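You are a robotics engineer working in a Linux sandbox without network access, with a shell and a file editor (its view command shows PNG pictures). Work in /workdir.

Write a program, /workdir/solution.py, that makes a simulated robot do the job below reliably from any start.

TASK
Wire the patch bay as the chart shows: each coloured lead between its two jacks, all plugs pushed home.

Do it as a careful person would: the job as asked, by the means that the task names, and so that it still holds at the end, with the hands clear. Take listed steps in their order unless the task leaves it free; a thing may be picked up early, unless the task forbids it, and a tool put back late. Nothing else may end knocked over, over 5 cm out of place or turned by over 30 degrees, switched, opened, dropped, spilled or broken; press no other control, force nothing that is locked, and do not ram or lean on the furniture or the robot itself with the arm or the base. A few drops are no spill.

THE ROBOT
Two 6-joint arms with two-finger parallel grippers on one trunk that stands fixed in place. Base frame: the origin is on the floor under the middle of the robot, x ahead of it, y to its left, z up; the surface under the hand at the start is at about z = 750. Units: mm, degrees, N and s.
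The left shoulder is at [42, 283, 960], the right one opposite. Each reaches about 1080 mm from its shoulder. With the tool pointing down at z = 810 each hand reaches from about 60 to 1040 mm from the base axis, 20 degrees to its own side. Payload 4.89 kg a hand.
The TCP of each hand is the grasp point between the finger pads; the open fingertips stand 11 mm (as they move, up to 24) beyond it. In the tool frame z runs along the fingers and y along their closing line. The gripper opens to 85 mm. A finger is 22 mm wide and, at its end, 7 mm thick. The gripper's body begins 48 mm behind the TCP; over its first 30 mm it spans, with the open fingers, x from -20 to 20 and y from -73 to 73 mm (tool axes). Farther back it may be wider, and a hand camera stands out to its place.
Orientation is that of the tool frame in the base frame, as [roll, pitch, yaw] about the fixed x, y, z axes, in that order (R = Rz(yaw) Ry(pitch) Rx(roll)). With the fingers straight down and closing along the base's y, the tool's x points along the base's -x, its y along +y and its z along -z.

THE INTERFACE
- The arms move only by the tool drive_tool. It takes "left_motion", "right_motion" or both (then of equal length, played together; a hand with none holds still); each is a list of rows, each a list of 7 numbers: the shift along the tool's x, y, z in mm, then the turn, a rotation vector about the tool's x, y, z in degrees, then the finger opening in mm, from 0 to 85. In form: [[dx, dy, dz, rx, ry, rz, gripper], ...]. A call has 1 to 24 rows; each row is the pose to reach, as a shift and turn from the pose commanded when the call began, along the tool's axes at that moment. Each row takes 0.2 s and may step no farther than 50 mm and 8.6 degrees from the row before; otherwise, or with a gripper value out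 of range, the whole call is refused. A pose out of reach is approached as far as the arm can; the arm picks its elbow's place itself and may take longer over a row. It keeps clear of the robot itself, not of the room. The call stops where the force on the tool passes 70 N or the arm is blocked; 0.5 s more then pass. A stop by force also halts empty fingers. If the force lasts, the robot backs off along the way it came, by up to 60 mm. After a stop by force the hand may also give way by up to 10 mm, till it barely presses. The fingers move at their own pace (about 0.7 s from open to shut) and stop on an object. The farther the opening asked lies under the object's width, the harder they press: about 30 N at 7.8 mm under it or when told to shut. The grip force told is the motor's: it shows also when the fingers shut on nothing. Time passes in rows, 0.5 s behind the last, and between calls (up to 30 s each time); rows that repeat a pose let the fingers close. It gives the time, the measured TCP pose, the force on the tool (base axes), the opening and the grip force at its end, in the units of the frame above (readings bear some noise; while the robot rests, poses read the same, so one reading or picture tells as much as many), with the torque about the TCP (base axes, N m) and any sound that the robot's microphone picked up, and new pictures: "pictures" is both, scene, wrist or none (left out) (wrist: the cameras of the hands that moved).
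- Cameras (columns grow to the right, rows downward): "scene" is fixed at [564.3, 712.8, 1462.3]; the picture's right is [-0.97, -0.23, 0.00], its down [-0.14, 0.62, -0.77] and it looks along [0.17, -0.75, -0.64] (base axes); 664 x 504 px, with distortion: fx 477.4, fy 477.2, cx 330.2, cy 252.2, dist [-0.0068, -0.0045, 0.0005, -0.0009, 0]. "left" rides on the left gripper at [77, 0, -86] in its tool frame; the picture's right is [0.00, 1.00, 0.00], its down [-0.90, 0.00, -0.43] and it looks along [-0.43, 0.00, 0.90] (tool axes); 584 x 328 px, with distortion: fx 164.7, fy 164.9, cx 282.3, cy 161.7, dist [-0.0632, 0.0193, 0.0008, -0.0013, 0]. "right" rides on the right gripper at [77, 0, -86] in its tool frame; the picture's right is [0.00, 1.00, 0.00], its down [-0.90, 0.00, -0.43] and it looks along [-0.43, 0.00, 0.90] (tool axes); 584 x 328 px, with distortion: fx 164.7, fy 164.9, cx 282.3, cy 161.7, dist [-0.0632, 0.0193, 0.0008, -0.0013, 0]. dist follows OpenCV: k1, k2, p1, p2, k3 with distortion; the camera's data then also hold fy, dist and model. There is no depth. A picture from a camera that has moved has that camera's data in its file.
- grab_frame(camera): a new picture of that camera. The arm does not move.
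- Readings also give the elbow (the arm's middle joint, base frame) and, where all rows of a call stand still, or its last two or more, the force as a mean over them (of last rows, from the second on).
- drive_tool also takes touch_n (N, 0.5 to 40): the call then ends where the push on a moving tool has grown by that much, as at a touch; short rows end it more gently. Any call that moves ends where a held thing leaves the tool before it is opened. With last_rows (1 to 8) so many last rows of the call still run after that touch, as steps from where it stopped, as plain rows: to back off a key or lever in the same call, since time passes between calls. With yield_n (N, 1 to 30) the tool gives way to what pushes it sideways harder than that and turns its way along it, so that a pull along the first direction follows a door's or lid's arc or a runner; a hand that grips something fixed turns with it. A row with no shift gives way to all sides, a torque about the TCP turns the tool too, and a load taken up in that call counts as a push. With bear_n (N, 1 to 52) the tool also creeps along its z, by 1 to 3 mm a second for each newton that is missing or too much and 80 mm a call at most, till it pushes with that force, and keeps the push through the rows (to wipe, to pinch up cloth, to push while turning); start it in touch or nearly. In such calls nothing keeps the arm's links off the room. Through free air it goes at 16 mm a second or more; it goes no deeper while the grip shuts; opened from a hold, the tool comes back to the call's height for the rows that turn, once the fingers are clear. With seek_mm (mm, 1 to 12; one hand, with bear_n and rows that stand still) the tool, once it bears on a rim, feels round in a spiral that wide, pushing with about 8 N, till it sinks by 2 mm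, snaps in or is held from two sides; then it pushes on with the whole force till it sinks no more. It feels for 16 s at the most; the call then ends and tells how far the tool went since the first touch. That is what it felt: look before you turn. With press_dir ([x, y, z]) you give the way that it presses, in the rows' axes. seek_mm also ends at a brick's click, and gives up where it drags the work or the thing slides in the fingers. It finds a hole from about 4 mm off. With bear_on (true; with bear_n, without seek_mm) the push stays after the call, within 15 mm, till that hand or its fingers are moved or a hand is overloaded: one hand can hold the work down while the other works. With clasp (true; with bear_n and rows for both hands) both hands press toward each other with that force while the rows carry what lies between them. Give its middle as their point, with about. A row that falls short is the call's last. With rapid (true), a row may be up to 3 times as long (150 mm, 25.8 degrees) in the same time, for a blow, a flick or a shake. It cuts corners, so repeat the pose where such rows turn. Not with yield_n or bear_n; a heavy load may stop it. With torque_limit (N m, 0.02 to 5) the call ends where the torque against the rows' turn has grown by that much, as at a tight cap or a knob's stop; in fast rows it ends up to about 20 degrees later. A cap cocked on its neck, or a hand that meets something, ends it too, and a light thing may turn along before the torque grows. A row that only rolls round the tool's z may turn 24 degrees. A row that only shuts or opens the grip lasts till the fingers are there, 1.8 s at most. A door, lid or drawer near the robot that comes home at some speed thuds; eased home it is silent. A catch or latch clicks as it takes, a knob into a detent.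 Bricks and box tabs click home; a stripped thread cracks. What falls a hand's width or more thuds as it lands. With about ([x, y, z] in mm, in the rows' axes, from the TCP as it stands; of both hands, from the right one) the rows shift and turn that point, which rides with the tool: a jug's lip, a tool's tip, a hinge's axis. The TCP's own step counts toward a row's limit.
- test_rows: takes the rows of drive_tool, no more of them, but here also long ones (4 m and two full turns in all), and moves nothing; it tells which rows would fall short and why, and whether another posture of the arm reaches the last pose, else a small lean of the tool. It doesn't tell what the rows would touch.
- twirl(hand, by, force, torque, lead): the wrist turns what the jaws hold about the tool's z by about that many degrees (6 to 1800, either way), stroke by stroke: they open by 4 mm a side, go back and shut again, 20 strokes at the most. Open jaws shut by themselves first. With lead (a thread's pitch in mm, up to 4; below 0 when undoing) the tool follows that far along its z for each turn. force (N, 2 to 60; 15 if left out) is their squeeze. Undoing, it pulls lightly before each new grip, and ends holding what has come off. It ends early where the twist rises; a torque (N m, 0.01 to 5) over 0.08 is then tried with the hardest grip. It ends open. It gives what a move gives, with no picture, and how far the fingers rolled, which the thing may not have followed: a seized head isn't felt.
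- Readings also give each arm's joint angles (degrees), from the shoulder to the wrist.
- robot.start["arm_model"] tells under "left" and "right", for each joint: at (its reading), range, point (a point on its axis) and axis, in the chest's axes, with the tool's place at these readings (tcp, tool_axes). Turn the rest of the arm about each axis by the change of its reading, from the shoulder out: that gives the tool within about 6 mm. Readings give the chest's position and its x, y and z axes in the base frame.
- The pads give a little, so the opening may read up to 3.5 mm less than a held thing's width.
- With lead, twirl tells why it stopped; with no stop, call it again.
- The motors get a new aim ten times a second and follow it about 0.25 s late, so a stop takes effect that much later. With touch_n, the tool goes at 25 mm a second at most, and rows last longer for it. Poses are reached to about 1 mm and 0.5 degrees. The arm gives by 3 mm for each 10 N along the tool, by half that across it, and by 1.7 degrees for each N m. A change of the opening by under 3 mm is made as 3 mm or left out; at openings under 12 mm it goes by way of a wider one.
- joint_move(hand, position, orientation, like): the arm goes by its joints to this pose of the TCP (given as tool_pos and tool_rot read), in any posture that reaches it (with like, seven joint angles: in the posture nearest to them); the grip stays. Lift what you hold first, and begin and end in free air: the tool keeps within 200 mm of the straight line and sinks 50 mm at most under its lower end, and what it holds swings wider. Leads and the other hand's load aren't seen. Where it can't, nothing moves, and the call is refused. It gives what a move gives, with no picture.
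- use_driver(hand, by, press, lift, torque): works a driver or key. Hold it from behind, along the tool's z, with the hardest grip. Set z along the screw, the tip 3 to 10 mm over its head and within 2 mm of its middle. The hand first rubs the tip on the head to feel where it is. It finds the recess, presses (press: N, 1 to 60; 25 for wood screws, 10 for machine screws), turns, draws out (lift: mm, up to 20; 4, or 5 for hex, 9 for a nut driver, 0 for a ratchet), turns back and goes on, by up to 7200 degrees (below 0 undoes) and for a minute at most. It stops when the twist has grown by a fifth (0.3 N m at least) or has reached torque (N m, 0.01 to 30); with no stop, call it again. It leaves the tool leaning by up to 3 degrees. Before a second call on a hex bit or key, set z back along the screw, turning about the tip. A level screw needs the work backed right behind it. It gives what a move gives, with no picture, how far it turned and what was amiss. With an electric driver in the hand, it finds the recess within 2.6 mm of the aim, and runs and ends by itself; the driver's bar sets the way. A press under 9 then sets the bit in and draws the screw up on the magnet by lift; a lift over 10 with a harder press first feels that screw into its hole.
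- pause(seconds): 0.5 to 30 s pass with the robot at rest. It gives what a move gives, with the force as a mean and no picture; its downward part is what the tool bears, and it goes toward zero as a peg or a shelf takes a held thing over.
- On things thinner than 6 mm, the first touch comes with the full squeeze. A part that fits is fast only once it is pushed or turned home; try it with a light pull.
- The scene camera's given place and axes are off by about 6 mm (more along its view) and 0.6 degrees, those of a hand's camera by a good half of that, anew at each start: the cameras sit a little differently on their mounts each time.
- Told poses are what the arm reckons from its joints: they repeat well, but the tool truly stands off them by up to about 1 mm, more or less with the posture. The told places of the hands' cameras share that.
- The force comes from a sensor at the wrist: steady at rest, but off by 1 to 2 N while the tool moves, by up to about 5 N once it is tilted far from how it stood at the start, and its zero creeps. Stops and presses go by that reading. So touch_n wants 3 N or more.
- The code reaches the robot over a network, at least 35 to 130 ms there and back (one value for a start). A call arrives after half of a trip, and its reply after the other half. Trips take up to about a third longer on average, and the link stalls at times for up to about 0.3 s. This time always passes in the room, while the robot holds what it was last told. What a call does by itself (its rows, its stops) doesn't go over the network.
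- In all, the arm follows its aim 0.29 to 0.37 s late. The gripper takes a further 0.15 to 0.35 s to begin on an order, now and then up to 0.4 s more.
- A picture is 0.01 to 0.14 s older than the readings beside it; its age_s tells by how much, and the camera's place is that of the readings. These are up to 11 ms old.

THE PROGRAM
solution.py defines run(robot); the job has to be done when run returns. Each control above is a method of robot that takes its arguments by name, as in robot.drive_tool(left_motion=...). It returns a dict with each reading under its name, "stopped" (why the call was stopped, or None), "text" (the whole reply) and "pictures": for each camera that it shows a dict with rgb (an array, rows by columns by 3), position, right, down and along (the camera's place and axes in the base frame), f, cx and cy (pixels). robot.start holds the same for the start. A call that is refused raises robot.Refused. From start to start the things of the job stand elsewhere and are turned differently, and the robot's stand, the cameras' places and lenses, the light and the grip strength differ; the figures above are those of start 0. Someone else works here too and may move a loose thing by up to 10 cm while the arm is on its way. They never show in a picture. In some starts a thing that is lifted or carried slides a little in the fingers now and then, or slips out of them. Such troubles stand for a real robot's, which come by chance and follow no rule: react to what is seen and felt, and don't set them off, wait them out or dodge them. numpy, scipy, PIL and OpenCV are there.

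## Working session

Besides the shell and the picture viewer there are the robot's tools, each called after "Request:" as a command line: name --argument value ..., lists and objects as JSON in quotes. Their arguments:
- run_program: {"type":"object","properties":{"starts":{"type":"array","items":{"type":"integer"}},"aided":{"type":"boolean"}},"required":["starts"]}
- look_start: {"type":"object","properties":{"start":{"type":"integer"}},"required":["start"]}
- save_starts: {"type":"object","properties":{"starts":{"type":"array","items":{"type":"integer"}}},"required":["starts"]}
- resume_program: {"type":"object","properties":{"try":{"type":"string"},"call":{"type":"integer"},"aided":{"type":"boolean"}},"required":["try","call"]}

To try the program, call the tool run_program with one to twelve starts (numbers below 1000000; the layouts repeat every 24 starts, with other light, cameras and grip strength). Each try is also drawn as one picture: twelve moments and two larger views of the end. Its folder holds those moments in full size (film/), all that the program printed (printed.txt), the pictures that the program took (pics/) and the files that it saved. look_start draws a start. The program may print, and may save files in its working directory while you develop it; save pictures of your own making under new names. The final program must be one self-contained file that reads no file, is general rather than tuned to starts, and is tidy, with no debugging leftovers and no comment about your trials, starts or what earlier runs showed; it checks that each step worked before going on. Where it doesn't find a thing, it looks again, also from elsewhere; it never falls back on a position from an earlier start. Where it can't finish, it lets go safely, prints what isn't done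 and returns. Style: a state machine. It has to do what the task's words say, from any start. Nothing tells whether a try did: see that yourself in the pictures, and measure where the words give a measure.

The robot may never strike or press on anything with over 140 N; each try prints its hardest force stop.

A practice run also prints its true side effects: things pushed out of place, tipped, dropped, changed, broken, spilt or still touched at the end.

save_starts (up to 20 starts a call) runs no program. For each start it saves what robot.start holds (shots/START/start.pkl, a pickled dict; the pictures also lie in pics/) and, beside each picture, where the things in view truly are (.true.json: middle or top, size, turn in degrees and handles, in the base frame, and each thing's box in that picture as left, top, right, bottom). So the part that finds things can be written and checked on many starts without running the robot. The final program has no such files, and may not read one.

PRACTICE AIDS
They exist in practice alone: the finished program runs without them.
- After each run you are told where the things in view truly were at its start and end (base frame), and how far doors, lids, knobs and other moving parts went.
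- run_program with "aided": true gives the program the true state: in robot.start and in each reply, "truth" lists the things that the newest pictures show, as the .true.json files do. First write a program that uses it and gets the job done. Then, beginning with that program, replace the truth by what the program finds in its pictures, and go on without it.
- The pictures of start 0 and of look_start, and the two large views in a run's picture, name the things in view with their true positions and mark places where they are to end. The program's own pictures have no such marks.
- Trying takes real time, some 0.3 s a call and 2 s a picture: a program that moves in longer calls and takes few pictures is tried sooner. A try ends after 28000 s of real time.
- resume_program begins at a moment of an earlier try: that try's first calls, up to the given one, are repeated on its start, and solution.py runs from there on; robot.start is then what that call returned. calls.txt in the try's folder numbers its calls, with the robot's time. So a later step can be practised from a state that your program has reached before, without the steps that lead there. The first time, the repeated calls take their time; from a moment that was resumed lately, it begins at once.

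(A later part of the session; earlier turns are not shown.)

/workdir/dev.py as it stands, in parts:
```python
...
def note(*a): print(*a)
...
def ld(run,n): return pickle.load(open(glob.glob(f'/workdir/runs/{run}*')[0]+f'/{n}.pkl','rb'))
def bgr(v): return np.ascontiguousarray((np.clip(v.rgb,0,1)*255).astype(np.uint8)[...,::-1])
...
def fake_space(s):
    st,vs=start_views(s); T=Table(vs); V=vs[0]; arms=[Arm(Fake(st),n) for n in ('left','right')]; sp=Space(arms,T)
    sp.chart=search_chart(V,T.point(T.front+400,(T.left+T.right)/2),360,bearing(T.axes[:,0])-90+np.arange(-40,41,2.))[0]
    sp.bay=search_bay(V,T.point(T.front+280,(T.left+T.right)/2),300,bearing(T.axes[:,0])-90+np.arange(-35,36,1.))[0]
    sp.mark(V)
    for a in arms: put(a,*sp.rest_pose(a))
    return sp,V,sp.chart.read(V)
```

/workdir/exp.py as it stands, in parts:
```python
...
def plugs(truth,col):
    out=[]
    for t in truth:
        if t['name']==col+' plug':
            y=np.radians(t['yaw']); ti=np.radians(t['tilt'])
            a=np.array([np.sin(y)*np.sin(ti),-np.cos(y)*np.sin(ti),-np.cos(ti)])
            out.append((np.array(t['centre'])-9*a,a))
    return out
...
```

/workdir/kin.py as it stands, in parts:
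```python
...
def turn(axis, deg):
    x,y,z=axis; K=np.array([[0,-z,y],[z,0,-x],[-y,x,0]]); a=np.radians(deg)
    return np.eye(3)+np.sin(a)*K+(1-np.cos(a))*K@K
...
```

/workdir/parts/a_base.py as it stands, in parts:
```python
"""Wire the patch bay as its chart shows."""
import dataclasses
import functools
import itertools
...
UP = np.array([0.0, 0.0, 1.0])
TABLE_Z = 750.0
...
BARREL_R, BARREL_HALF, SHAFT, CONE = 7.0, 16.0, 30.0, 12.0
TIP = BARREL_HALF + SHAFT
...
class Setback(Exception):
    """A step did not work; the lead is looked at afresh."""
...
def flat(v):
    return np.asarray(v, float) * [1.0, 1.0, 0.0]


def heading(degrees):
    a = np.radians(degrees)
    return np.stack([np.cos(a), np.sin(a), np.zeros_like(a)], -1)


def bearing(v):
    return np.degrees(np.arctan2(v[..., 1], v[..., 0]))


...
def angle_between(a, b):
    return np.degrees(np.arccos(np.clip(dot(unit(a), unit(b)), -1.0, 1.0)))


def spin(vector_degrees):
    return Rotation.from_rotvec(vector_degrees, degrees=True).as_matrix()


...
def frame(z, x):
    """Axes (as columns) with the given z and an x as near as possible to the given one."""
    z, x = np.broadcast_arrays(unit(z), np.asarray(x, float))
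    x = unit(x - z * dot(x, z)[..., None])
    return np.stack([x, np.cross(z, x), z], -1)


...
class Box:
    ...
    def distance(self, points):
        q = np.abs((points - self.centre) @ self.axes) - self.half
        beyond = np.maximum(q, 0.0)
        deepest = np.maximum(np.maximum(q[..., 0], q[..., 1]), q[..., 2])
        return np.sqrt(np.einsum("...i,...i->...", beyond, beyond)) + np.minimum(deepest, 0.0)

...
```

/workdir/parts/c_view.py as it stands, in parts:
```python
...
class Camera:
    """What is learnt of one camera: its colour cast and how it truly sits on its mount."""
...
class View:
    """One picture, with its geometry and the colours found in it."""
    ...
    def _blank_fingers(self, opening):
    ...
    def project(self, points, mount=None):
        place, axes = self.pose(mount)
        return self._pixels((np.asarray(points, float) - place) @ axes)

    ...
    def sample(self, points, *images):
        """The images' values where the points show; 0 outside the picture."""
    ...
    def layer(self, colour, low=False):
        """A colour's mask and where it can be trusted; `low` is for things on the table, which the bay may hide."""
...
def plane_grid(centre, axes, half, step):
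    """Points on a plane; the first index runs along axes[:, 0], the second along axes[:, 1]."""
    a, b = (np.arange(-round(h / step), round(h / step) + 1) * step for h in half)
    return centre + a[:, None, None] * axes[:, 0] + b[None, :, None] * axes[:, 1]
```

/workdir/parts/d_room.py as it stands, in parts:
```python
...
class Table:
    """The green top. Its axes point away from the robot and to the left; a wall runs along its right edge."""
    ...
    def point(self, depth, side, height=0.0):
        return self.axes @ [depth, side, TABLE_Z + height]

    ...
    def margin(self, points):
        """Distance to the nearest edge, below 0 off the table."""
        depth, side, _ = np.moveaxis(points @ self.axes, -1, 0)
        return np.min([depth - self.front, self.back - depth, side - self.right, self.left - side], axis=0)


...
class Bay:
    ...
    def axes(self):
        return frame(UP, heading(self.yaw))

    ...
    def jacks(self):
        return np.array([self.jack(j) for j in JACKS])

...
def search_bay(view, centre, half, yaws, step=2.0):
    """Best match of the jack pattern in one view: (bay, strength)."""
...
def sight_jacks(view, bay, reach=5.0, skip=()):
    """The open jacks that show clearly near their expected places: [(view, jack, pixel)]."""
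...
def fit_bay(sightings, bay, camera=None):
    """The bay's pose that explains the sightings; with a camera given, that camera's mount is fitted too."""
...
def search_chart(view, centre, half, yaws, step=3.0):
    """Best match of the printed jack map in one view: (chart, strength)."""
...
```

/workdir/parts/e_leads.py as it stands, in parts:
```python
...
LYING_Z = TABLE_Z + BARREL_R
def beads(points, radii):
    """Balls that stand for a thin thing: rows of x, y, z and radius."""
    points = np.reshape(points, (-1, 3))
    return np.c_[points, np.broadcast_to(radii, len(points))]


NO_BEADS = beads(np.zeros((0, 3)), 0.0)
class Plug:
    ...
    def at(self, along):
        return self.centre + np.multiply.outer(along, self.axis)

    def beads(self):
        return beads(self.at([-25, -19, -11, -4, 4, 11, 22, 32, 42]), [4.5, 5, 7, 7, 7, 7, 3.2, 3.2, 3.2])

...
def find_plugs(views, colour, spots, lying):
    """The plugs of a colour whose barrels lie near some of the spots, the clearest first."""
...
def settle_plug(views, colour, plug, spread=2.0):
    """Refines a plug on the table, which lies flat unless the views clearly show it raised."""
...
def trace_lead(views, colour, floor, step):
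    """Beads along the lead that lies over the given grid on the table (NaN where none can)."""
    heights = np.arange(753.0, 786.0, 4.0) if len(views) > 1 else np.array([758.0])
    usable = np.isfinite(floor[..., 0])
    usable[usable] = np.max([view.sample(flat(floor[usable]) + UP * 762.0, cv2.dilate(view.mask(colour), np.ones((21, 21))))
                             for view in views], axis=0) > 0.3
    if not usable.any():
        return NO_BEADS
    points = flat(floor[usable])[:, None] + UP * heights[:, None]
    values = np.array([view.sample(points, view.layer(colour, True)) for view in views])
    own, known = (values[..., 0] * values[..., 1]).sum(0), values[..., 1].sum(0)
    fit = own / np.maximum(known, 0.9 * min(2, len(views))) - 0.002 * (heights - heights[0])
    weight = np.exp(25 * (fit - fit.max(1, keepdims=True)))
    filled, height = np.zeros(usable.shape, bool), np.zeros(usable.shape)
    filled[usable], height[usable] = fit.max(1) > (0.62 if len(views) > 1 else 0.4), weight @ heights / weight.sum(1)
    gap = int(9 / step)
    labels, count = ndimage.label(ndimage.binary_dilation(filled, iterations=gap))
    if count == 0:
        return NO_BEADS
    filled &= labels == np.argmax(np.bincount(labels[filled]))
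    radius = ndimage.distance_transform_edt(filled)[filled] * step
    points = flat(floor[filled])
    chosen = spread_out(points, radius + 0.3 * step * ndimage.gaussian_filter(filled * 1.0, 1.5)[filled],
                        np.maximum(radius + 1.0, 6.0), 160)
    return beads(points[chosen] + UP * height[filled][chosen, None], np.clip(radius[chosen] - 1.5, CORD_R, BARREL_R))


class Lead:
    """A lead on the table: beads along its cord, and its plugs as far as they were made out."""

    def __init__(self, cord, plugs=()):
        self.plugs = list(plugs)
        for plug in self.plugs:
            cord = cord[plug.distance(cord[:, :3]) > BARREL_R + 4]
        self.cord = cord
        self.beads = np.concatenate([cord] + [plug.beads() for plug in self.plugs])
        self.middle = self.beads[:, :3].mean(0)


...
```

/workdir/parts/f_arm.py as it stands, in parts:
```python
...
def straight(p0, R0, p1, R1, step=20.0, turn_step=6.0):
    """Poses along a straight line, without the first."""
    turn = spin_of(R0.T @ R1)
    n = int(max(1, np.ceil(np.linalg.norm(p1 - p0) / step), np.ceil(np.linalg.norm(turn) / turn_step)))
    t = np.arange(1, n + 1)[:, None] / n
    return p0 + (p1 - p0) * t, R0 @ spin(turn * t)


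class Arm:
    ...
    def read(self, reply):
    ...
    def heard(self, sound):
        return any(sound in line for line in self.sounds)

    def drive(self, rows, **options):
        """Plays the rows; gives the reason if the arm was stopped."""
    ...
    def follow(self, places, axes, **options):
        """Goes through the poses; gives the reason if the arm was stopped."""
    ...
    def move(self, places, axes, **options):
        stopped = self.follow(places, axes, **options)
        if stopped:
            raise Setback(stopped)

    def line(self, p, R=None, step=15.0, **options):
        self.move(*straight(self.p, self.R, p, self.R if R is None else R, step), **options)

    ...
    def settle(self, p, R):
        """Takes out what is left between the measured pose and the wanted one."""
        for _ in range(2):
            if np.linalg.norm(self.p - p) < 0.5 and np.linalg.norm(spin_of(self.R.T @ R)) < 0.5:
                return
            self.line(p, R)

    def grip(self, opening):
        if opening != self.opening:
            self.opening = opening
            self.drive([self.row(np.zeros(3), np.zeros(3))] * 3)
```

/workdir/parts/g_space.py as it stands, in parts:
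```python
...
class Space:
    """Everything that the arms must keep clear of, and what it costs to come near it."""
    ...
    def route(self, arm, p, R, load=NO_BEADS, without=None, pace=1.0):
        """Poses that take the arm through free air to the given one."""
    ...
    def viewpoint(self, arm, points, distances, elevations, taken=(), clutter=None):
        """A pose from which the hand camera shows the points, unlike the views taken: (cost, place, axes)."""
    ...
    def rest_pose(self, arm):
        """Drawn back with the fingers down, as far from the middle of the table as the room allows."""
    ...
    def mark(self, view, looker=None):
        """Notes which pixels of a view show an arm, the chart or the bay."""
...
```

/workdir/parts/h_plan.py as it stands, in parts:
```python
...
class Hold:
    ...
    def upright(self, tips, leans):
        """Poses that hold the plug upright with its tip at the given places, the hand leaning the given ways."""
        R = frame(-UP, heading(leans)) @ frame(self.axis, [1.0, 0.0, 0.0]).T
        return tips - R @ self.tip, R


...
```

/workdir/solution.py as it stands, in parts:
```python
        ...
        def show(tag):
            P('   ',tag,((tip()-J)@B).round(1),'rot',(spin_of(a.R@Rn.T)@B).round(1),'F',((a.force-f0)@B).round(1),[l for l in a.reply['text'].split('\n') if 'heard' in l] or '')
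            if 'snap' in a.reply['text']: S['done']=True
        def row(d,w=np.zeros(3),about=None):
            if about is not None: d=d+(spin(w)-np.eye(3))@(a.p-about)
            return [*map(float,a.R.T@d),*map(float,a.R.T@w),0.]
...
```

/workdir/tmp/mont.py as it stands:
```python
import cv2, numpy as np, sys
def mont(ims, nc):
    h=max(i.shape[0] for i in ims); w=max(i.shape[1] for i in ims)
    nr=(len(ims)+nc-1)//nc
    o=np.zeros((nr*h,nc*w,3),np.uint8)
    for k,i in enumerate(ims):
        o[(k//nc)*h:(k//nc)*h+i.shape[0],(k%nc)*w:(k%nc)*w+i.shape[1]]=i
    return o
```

View /workdir/tmp/v.png

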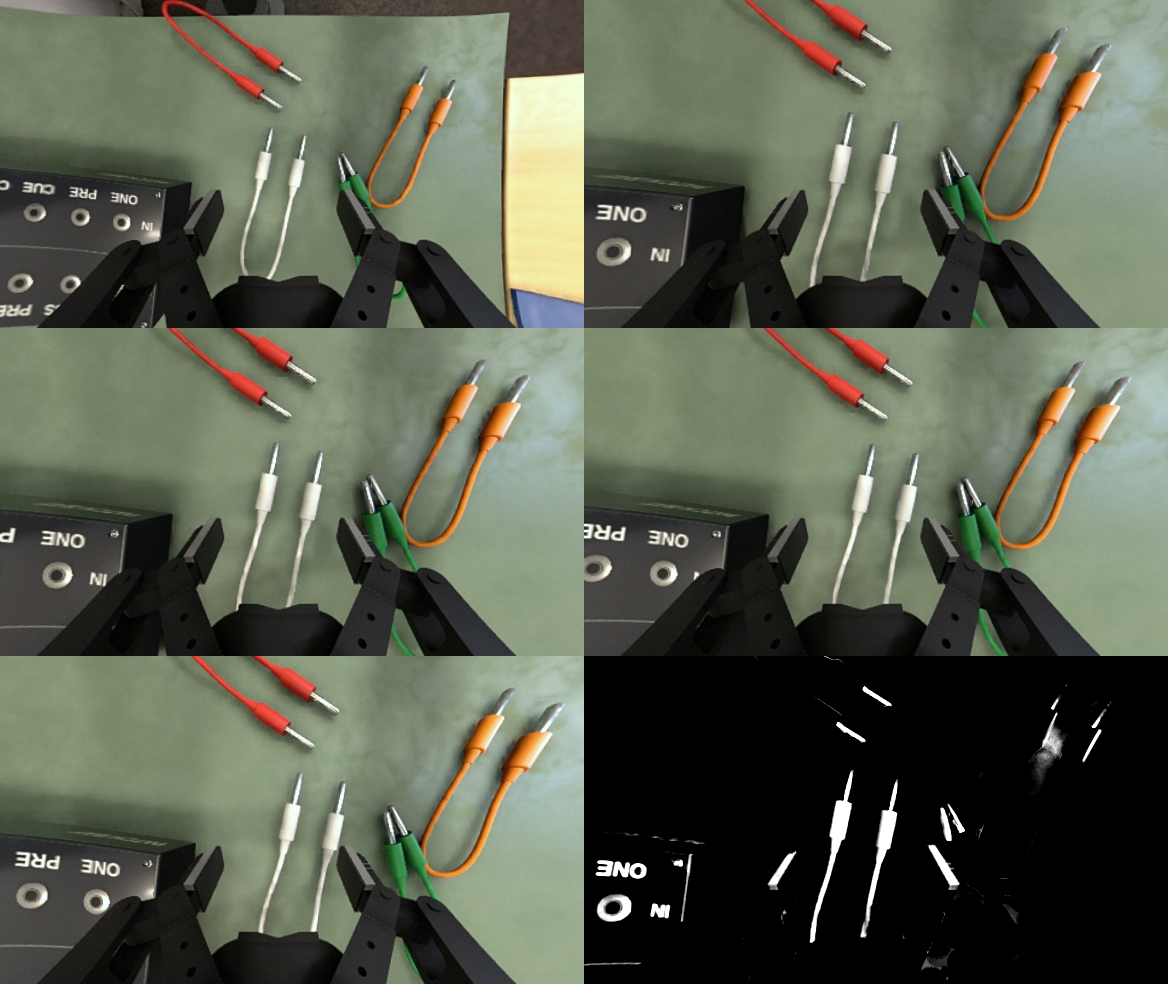

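```bash
cd /workdir && cat >> dev.py <<'E'
def draw(v,leads={},plugs=(),scale=1.0):
    im=cv2.resize(bgr(v),None,fx=scale,fy=scale,interpolation=cv2.INTER_CUBIC)
    def px(p): return tuple(np.clip((v.project(p)+.5)*scale-.5,-5000,5000).round().astype(int).tolist())
    ps=list(plugs)
    for c,l in leads.items():
        for b in l.cord: cv2.circle(im,px(b[:3]),1,(255,0,255),-1)
        ps+=l.plugs
    for p in ps:
        cv2.line(im,px(p.at(-16.)),px(p.at(16.)),(255,255,0),1); cv2.circle(im,px(p.at(TIP)),2,(0,255,255),1)
    return im
def cmp_plug(p,truth):
    if not truth: return None
    c,a=min(truth,key=lambda q:np.linalg.norm(q[0]-p.centre)); d=p.centre-c; al=d@a
    return f'along {al:.1f} off {(d-al*a).round(1)} ang {angle_between(a,p.axis):.1f} score {p.score:.2f}'
E
cat > tmp/t3.py <<'E'
from dev import *
from exp import plugs
sp,SV,w=fake_space(1)
ds=[ld('003',f'a{k}') for k in range(6)]
cam=sp.arms[0].camera
vs=[sp.mark(View(cam,d,85),sp.arms[0]) for d in ds[:5]]
for v in vs: v.clear[:]=1; v._blank_fingers(85)
vs=[vs[0],vs[1],vs[4]]
T=sp.table
def floor(centre,half,step):
    g=plane_grid(flat(centre)+UP*TABLE_Z,np.eye(3),(half,half),step)
    bad=(T.margin(g)<0)|(sp.bay.box().distance(g)<1)
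    g[bad]=np.nan; return g
leads={}
for c in ('red','white','green','orange'):
    t=time.time()
    b=trace_lead(vs,c,floor(np.array([780,210,0.]),220,2.),2.); t1=time.time()
    spots=(flat(b[:,:3])[:,None]+UP*LYING_Z+plane_grid(np.zeros(3),np.eye(3),(3,3),3.).reshape(-1,3)).reshape(-1,3)
    ps=find_plugs(vs,c,spots,True); t2=time.time()
    ps=[settle_plug(vs,c,p) for p in ps[:2]]
    print(c,len(b),round(t1-t,2),round(t2-t1,2),round(time.time()-t2,2))
    for p in ps: print('   ',p.centre.round(1),cmp_plug(p,plugs(ds[0]['truth'],c)))
    leads[c]=Lead(b,ps)
ims=[draw(vs[0],leads,scale=2)]
L={}
for c in COLOURS:
    t=time.time(); b=trace_lead([SV],c,floor(T.point(T.front+300,(T.left+T.right)/2),700,3.),3.); print(c,len(b),b[:,:3].mean(0).round() if len(b) else None,round(time.time()-t,2))
    if len(b): L[c]=Lead(b)
ims.append(draw(SV,L,scale=1.3))
cv2.imwrite('tmp/v.png',mont(ims,1))
E
./py tmp/t3.py
```

```text
red 32 0.07 0.11 0.09
    [682.3 194.1 757. ] along -2.7 off [-0.8  0.6 -0. ] ang 0.2 score 1.03
    [715.2 170.8 757. ] along -2.5 off [-0.1  0.1 -0. ] ang 1.0 score 1.01
white 22 0.1 0.07 0.04
    [818.4 227.9 757. ] along 1.3 off [-0.1 -0.3  0. ] ang 0.6 score 0.85
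green 14 0.02 0.12 0.09
    [837.3 302.5 757. ] along -1.3 off [ 0.1 -0.2 -0. ] ang 0.3 score 0.63
    [874.8 317.4 757. ] along -34.9 off [-5.  21.5 -0. ] ang 173.5 score 0.39
orange 55 0.03 0.13 0.09
    [745.3 403.6 757. ] None
    [727.9 368.3 757. ] None
red 18 [1382.  326.  758.] 0.05
orange 35 [768. 355. 758.] 0.04
yellow 38 [ 817. -458.  758.] 0.03
green 40 [875. 314. 758.] 0.04
blue 21 [ 924. -435.  758.] 0.03
purple 8 [ 707. -383.  758.] 0.03
white 46 [838. 195. 758.] 0.06
```

View /workdir/tmp/v.png

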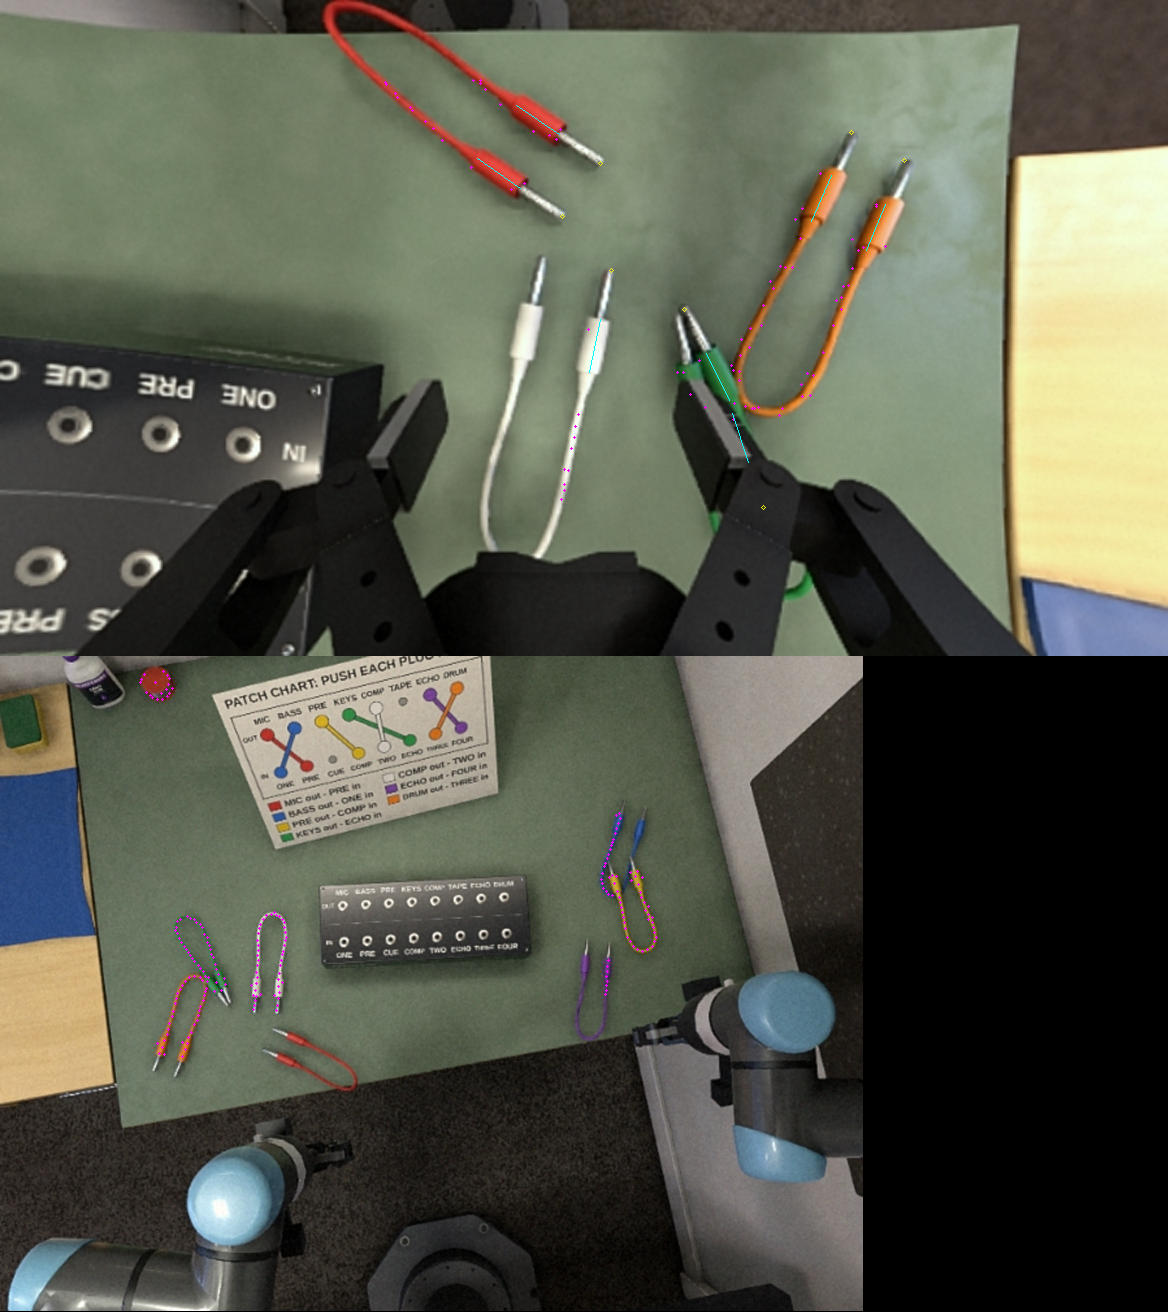

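```bash
cd /workdir && python3 - <<'E'
import re
f='parts/e_leads.py'; s=open(f).read()
s=s.replace('''fit.max(1) > (0.62 if len(views) > 1 else 0.4), weight @ heights / weight.sum(1)
    gap = int(9 / step)
    labels, count = ndimage.label(ndimage.binary_dilation(filled, iterations=gap))
    if count == 0:
        return NO_BEADS
    filled &= labels == np.argmax(np.bincount(labels[filled]))
''','''fit.max(1) > (0.62 if len(views) > 1 else 0.3), weight @ heights / weight.sum(1)
    labels = ndimage.label(ndimage.binary_dilation(filled, iterations=int(9 / step)))[0]
    areas = np.bincount(labels[filled], minlength=labels.max() + 1) * step ** 2
    if areas.max() < 260:
        return NO_BEADS
    near = ndimage.distance_transform_edt(labels != np.argmax(areas)) * step < 40
    filled &= np.isin(labels, labels[near & filled]) & (areas[labels] >= 260)
''')
open(f,'w').write(s)
f='parts/a_base.py'; s=open(f).read()
s=s.replace("import dataclasses\n","import collections\nimport dataclasses\n")
open(f,'w').write(s)
E
cat > parts/i_seat.py <<'E'


# ------------------------------------------------------- pushing a plug home

class Seating:
    """Feels a held plug into a jack and pushes it until it snaps home."""
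    FOUND, PAST_MOUTH, TOO_DEEP = 4.0, 13.0, SHAFT + 4.0
    FEEL_N, ENTER_N, HOME_N = 6.0, 13.0, 28.0
    PECKS = [(0, 0), (1, 0), (1, 180), (1, 60), (1, 240), (1, 120), (1, 300), (2, 0), (2, 180),
             (1.73, 30), (1.73, 210), (1.73, 150), (1.73, 330), (1.73, 90), (1.73, 270)]

    def __init__(self, arm, hold, mouth, lean):
        self.arm, self.hold, self.mouth, self.lean = arm, hold, mouth, lean
        self.zero = arm.force

    @property
    def depth(self):
        return self.mouth[2] - self.hold.plug(self.arm).at(TIP)[2]

    @property
    def force(self):
        return self.arm.force - self.zero

    @property
    def home(self):
        return self.arm.heard("snap")

    def step(self, shift, turn=np.zeros(3)):
        """A small move; it turns the plug about the jack's mouth."""
        shift = shift + (spin(turn) - np.eye(3)) @ (self.arm.p - self.mouth + 3.0 * UP)
        stopped = self.arm.drive([self.arm.row(shift, turn)] * 2)
        note("      seat", ((self.hold.plug(self.arm).at(TIP) - self.mouth) @ frame(UP, heading(self.lean))).round(1), "F", (self.force @ frame(UP, heading(self.lean))).round(1), turn.round(1) if turn.any() else "")  #D
        if stopped and not self.home:
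            raise Setback(stopped)

    def press(self, push, steps=14):
        """Goes down, giving way sideways, until the plug stalls under the given push."""
        for _ in range(steps):
            if self.home or self.depth > self.TOO_DEEP:
                return
            before = self.depth
            self.step(0.15 * flat(self.force) - UP * np.clip(0.3 * (push - self.force[2]), -2.0, 3.0))
            if self.force[2] > 0.75 * push and self.depth - before < 0.35 and np.linalg.norm(flat(self.force)) < 2.5:
                return

    def relax(self):
        self.step(self.force * [0.15, 0.15, 0.25])

    def find_mouth(self):
        for ring, way in self.PECKS:
            p, R = self.hold.upright(self.mouth + 3.4 * ring * heading(self.lean + way) + 4.0 * UP, self.lean)
            self.arm.line(p, R, step=10.0)
            self.arm.settle(p, R)
            self.step(np.zeros(3))
            self.zero = self.arm.force
            self.arm.follow(*straight(p, R, p - 14.0 * UP, R, 2.0), touch_n=4.5)
            self.press(self.FEEL_N, 4)
            note("     peck", ring, way, round(self.depth, 1))  #D
            if self.depth > self.FOUND:
                return
            self.step(UP * (3.0 + self.depth + 0.3 * self.force[2]))
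        raise Setback("the plug does not find its jack")

    def straighten(self):
        """Tilts a plug that wedges in the mouth, one way after the other, for as long as that lets it in deeper."""
        ways = collections.deque(heading(self.lean + np.array([90.0, -90.0, 0.0, 180.0])))
        best, best_tilt, tilt, misses = self.depth, np.zeros(3), np.zeros(3), 0
        while best < self.PAST_MOUTH and not self.home:
            if misses == len(ways) or np.linalg.norm(best_tilt) > 14.0:
                raise Setback("the plug wedges in its jack")
            trial = best_tilt + ways[0] * np.clip(11.0 / max(best - 6.0, 1.0), 1.5, 3.5)
            self.step(UP * (self.depth - 4.5 + 0.3 * self.force[2]))
            self.step(np.zeros(3), trial - tilt)
            tilt = trial
            self.press(self.ENTER_N)
            if self.depth > best + 0.3:
                best, best_tilt, misses = self.depth, tilt, 0
            else:
                ways.rotate(-1)
                misses += 1

    def run(self):
        self.arm.sounds.clear()
        try:
            self.find_mouth()
            self.press(self.ENTER_N)
            self.straighten()
            self.press(self.HOME_N, 16)
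        finally:
            self.relax()
        if not self.home:
            raise Setback("the plug did not snap home")
E
cat > parts/j_work.py <<'E'


# ---------------------------------------------------------- moving and looking

class Work:
    """The moves and the looks that the job's steps are made of."""

    def __init__(self, robot):
        self.robot = robot
        pictures = robot.start["pictures"]
        self.arms = [Arm(robot, name) for name in ("left", "right")]
        self.scene = Camera("scene", pictures["scene"])
        views = [View(self.scene, pictures["scene"])] + [View(arm.camera, pictures[arm.name], arm.width) for arm in self.arms]
        self.space = Space(self.arms, Table(views))

    def go(self, arm, p, R, **options):
        """Takes one arm through free air, with the other out of its way."""
        for other in self.arms:
            if other is not arm:
                self.park(other)
        arm.move(*self.space.route(arm, p, R, **options))

    def park(self, arm):
        if not arm.parked:
            arm.grip(OPEN)
            arm.move(*self.space.route(arm, *self.space.rest_pose(arm)))
            arm.parked = True

    def as_if_parked(self, plan):
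        """Plans for each arm as if the other were out of its way: the best (cost, ...) that `plan` gives."""
        return min((plan(arm) for arm in self.arms), key=lambda planned: planned[0])

    def look(self, arm=None):
        """A new view from a hand's camera, or from the scene camera."""
        camera = arm.camera if arm else self.scene
        reply = self.robot.grab_frame(camera=camera.name)
        view = self.space.mark(View(camera, reply["pictures"][camera.name], arm.width if arm else None), arm)
        dump(view, reply, arm, self.space)  #D
        return view

    def look_at(self, points, distances, elevations, taken=(), arms=None):
        """A view of the points unlike those taken, by the same arm as they, or else by the arm that is best placed."""
        arms = arms or [arm for arm in self.arms if not taken or arm.camera is taken[0].camera]
        plans = [(*self.space.viewpoint(arm, points, distances, elevations, taken), arm) for arm in arms]
        cost, p, R, arm = min(plans, key=lambda plan: plan[0] + 1.5 * plan[3].parked)
        note("   look_at", arm.name, [round(plan[0], 1) for plan in plans], p.round())  #D
        if cost >= BLOCKED:
            raise Setback("there is no place to look from")
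        arm.grip(OPEN)
        self.go(arm, p, R)
        return self.look(arm)

    def sweep(self):
        """Views of the whole table: from the scene camera, then from the hands, one stretch after the other."""
        table = self.space.table
        yield self.look()
        for arm in self.arms:
            self.park(arm)
        yield self.look()
        for side in np.linspace(table.left - 170, table.right + 170, 5):
            for depth in (table.front + 130, table.front + 400):
                patch = plane_grid(table.point(depth, side), table.axes, (110, 140), 70.0).reshape(-1, 3)
                with contextlib.suppress(Setback):
                    yield self.look_at(patch, (300.0, 380.0, 460.0), (40.0, 55.0, 70.0))

    def find_fixtures(self, view):
        """Takes the bay and the chart from a wide view, if they are new or have clearly been moved."""
        space, table = self.space, self.space.table
        middle, square = (table.left + table.right) / 2, bearing(table.axes[:, 0]) - 90.0
        bay, strength = search_bay(view, table.point(table.front + 280, middle), 320, square + np.arange(-44.0, 45.0))
        note("   fixtures: bay", bay.centre.round(), round(bay.yaw, 1), round(strength, 3))  #D
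        if strength > 0.03 and (space.bay is None or np.abs(bay.jacks() - space.bay.jacks()).max() > 14.0):
            space.bay = bay
        chart, strength = search_chart(view, table.point(table.front + 400, middle), 360, square + np.arange(-44.0, 45.0, 2.0))
        note("   fixtures: chart", chart.foot.round(), round(chart.yaw, 1), round(strength, 3))  #D
        if strength > 0.5:
            space.chart = chart
        space.mark(view, next((arm for arm in self.arms if arm.camera is view.camera), None))

    def calibrate(self, arm):
        """Learns from views of the jacks where the bay is, and how this arm's camera sits."""
        space, views, sightings = self.space, [], []
        for _ in range(5):
            views.append(self.look_at(space.bay.jacks(), (170.0, 210.0, 260.0), (52.0, 66.0, 80.0), views, [arm]))
            if not sightings:
                space.bay = search_bay(views[-1], space.bay.centre, 18.0, space.bay.yaw + np.arange(-4.0, 4.1, 0.5), 1.0)[0]
            sightings += sight_jacks(views[-1], space.bay, 7.0, space.seated)
            if len(sightings) > 3:
                space.bay = fit_bay(sightings, space.bay, arm.camera)
            note("   calibrate", arm.name, len(sightings), space.bay.centre.round(1), round(space.bay.yaw, 2), arm.camera.mount.round(2))  #D
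        if len(sightings) < 16:
            raise Setback("too few jacks show")
        return views

    def align_scene(self):
        """Corrects the scene camera's place by where it shows the bay."""
        view, bay = self.look(), self.space.bay
        seen, strength = search_bay(view, bay.centre, 24.0, [bay.yaw], 1.0)
        if strength > 0.02:
            self.scene.mount[:3] += view.told_axes.T @ (bay.centre - seen.centre)
        note("   align", (bay.centre - seen.centre).round(1), round(strength, 3))  #D

    def track_bay(self, views):
        """Follows the bay, which is not fixed; tells how many jacks bear its place out."""
        space = self.space
        sightings = [s for view in views for s in sight_jacks(view, space.bay, 6.0, space.seated)]
        if len(sightings) > 1:
            bay = fit_bay(sightings, space.bay)
            note("   bay", len(sightings), (bay.centre - space.bay.centre).round(1), round(bay.yaw - space.bay.yaw, 2))  #D
            space.bay = bay
        return len(sightings)

    def sense_leads(self, views, colours, centre=None):
        """Updates the leads that lie on the table: all over it, or closely and with their plugs round a centre."""
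        space, table = self.space, self.space.table
        close = centre is not None
        step = 2.0 if close else 3.0
        floor = (plane_grid(flat(centre) + UP * TABLE_Z, table.axes, (240, 240), step) if close else
                 plane_grid(table.point(table.front + 290, (table.left + table.right) / 2), table.axes,
                            (350, (table.left - table.right) / 2), step))
        outside = (table.margin(floor) < -15) | (floor @ table.axes[:, 0] > table.front + 630) | (space.bay.box().distance(floor) < 1)
        floor[outside] = np.nan
        for colour in sorted(colours, key=lambda c: c == "white"):
            cord = trace_lead(views, colour, floor, step)
            if colour == "white":
                for plug in (plug for other, lead in space.lying.items() if other != colour for plug in lead.plugs):
                    cord = cord[plug.distance(cord[:, :3]) > 6.0]
            plugs = lying_plugs(views, colour, cord) if close else []
            known = space.lying.pop(colour, None)
            if known:
                shown = np.sum([view.sample(known.beads[:, :3], view.layer(colour, True))[:, 1] > 0.9 for view in views], axis=0)
                within = np.abs((known.beads[:, :3] - centre) @ table.axes).max(1) < 236 if close else True
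                unseen = known.beads[~(within & (shown >= min(2, len(views))))]
                if len(unseen) and len(cord):
                    gaps = cKDTree(cord[:, :2]).query(unseen[:, :2])[0]
                    if gaps.min() < 60:
                        unseen = unseen[gaps > 12]
                    elif len(cord) > 0.6 * len(unseen):
                        unseen = NO_BEADS
                    else:
                        cord, plugs = NO_BEADS, []
                cord = np.concatenate([cord, unseen])
            if len(cord) > 5:
                space.lying[colour] = Lead(cord, plugs)
        show(views, space)  #D
E
cat >> parts/e_leads.py <<'E'
E
python3 - <<'E'
f='/workdir/parts/e_leads.py'; s=open(f).read()
s=s.replace('''class Lead:
''','''def lying_plugs(views, colour, trace):
    """The plugs of a traced lead, as far as they can be made out."""
    stout = flat(trace[trace[:, 3] > 3.0, :3]) + UP * LYING_Z
    if len(stout) == 0:
        return []
    spots = (stout[:, None] + plane_grid(np.zeros(3), np.eye(3), (3, 3), 3.0).reshape(-1, 3)).reshape(-1, 3)
    plugs = [settle_plug(views, colour, plug) for plug in find_plugs(views, colour, spots, True)[:2]]
    return [plug for plug in plugs if plug.score > 0.5]


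class Lead:
''')
open(f,'w').write(s)
f='/workdir/parts/a_base.py'; s=open(f).read()
s=s.replace("import dataclasses\n","import contextlib\nimport dataclasses\n")
open(f,'w').write(s)
E
```

```text
(no output)
```

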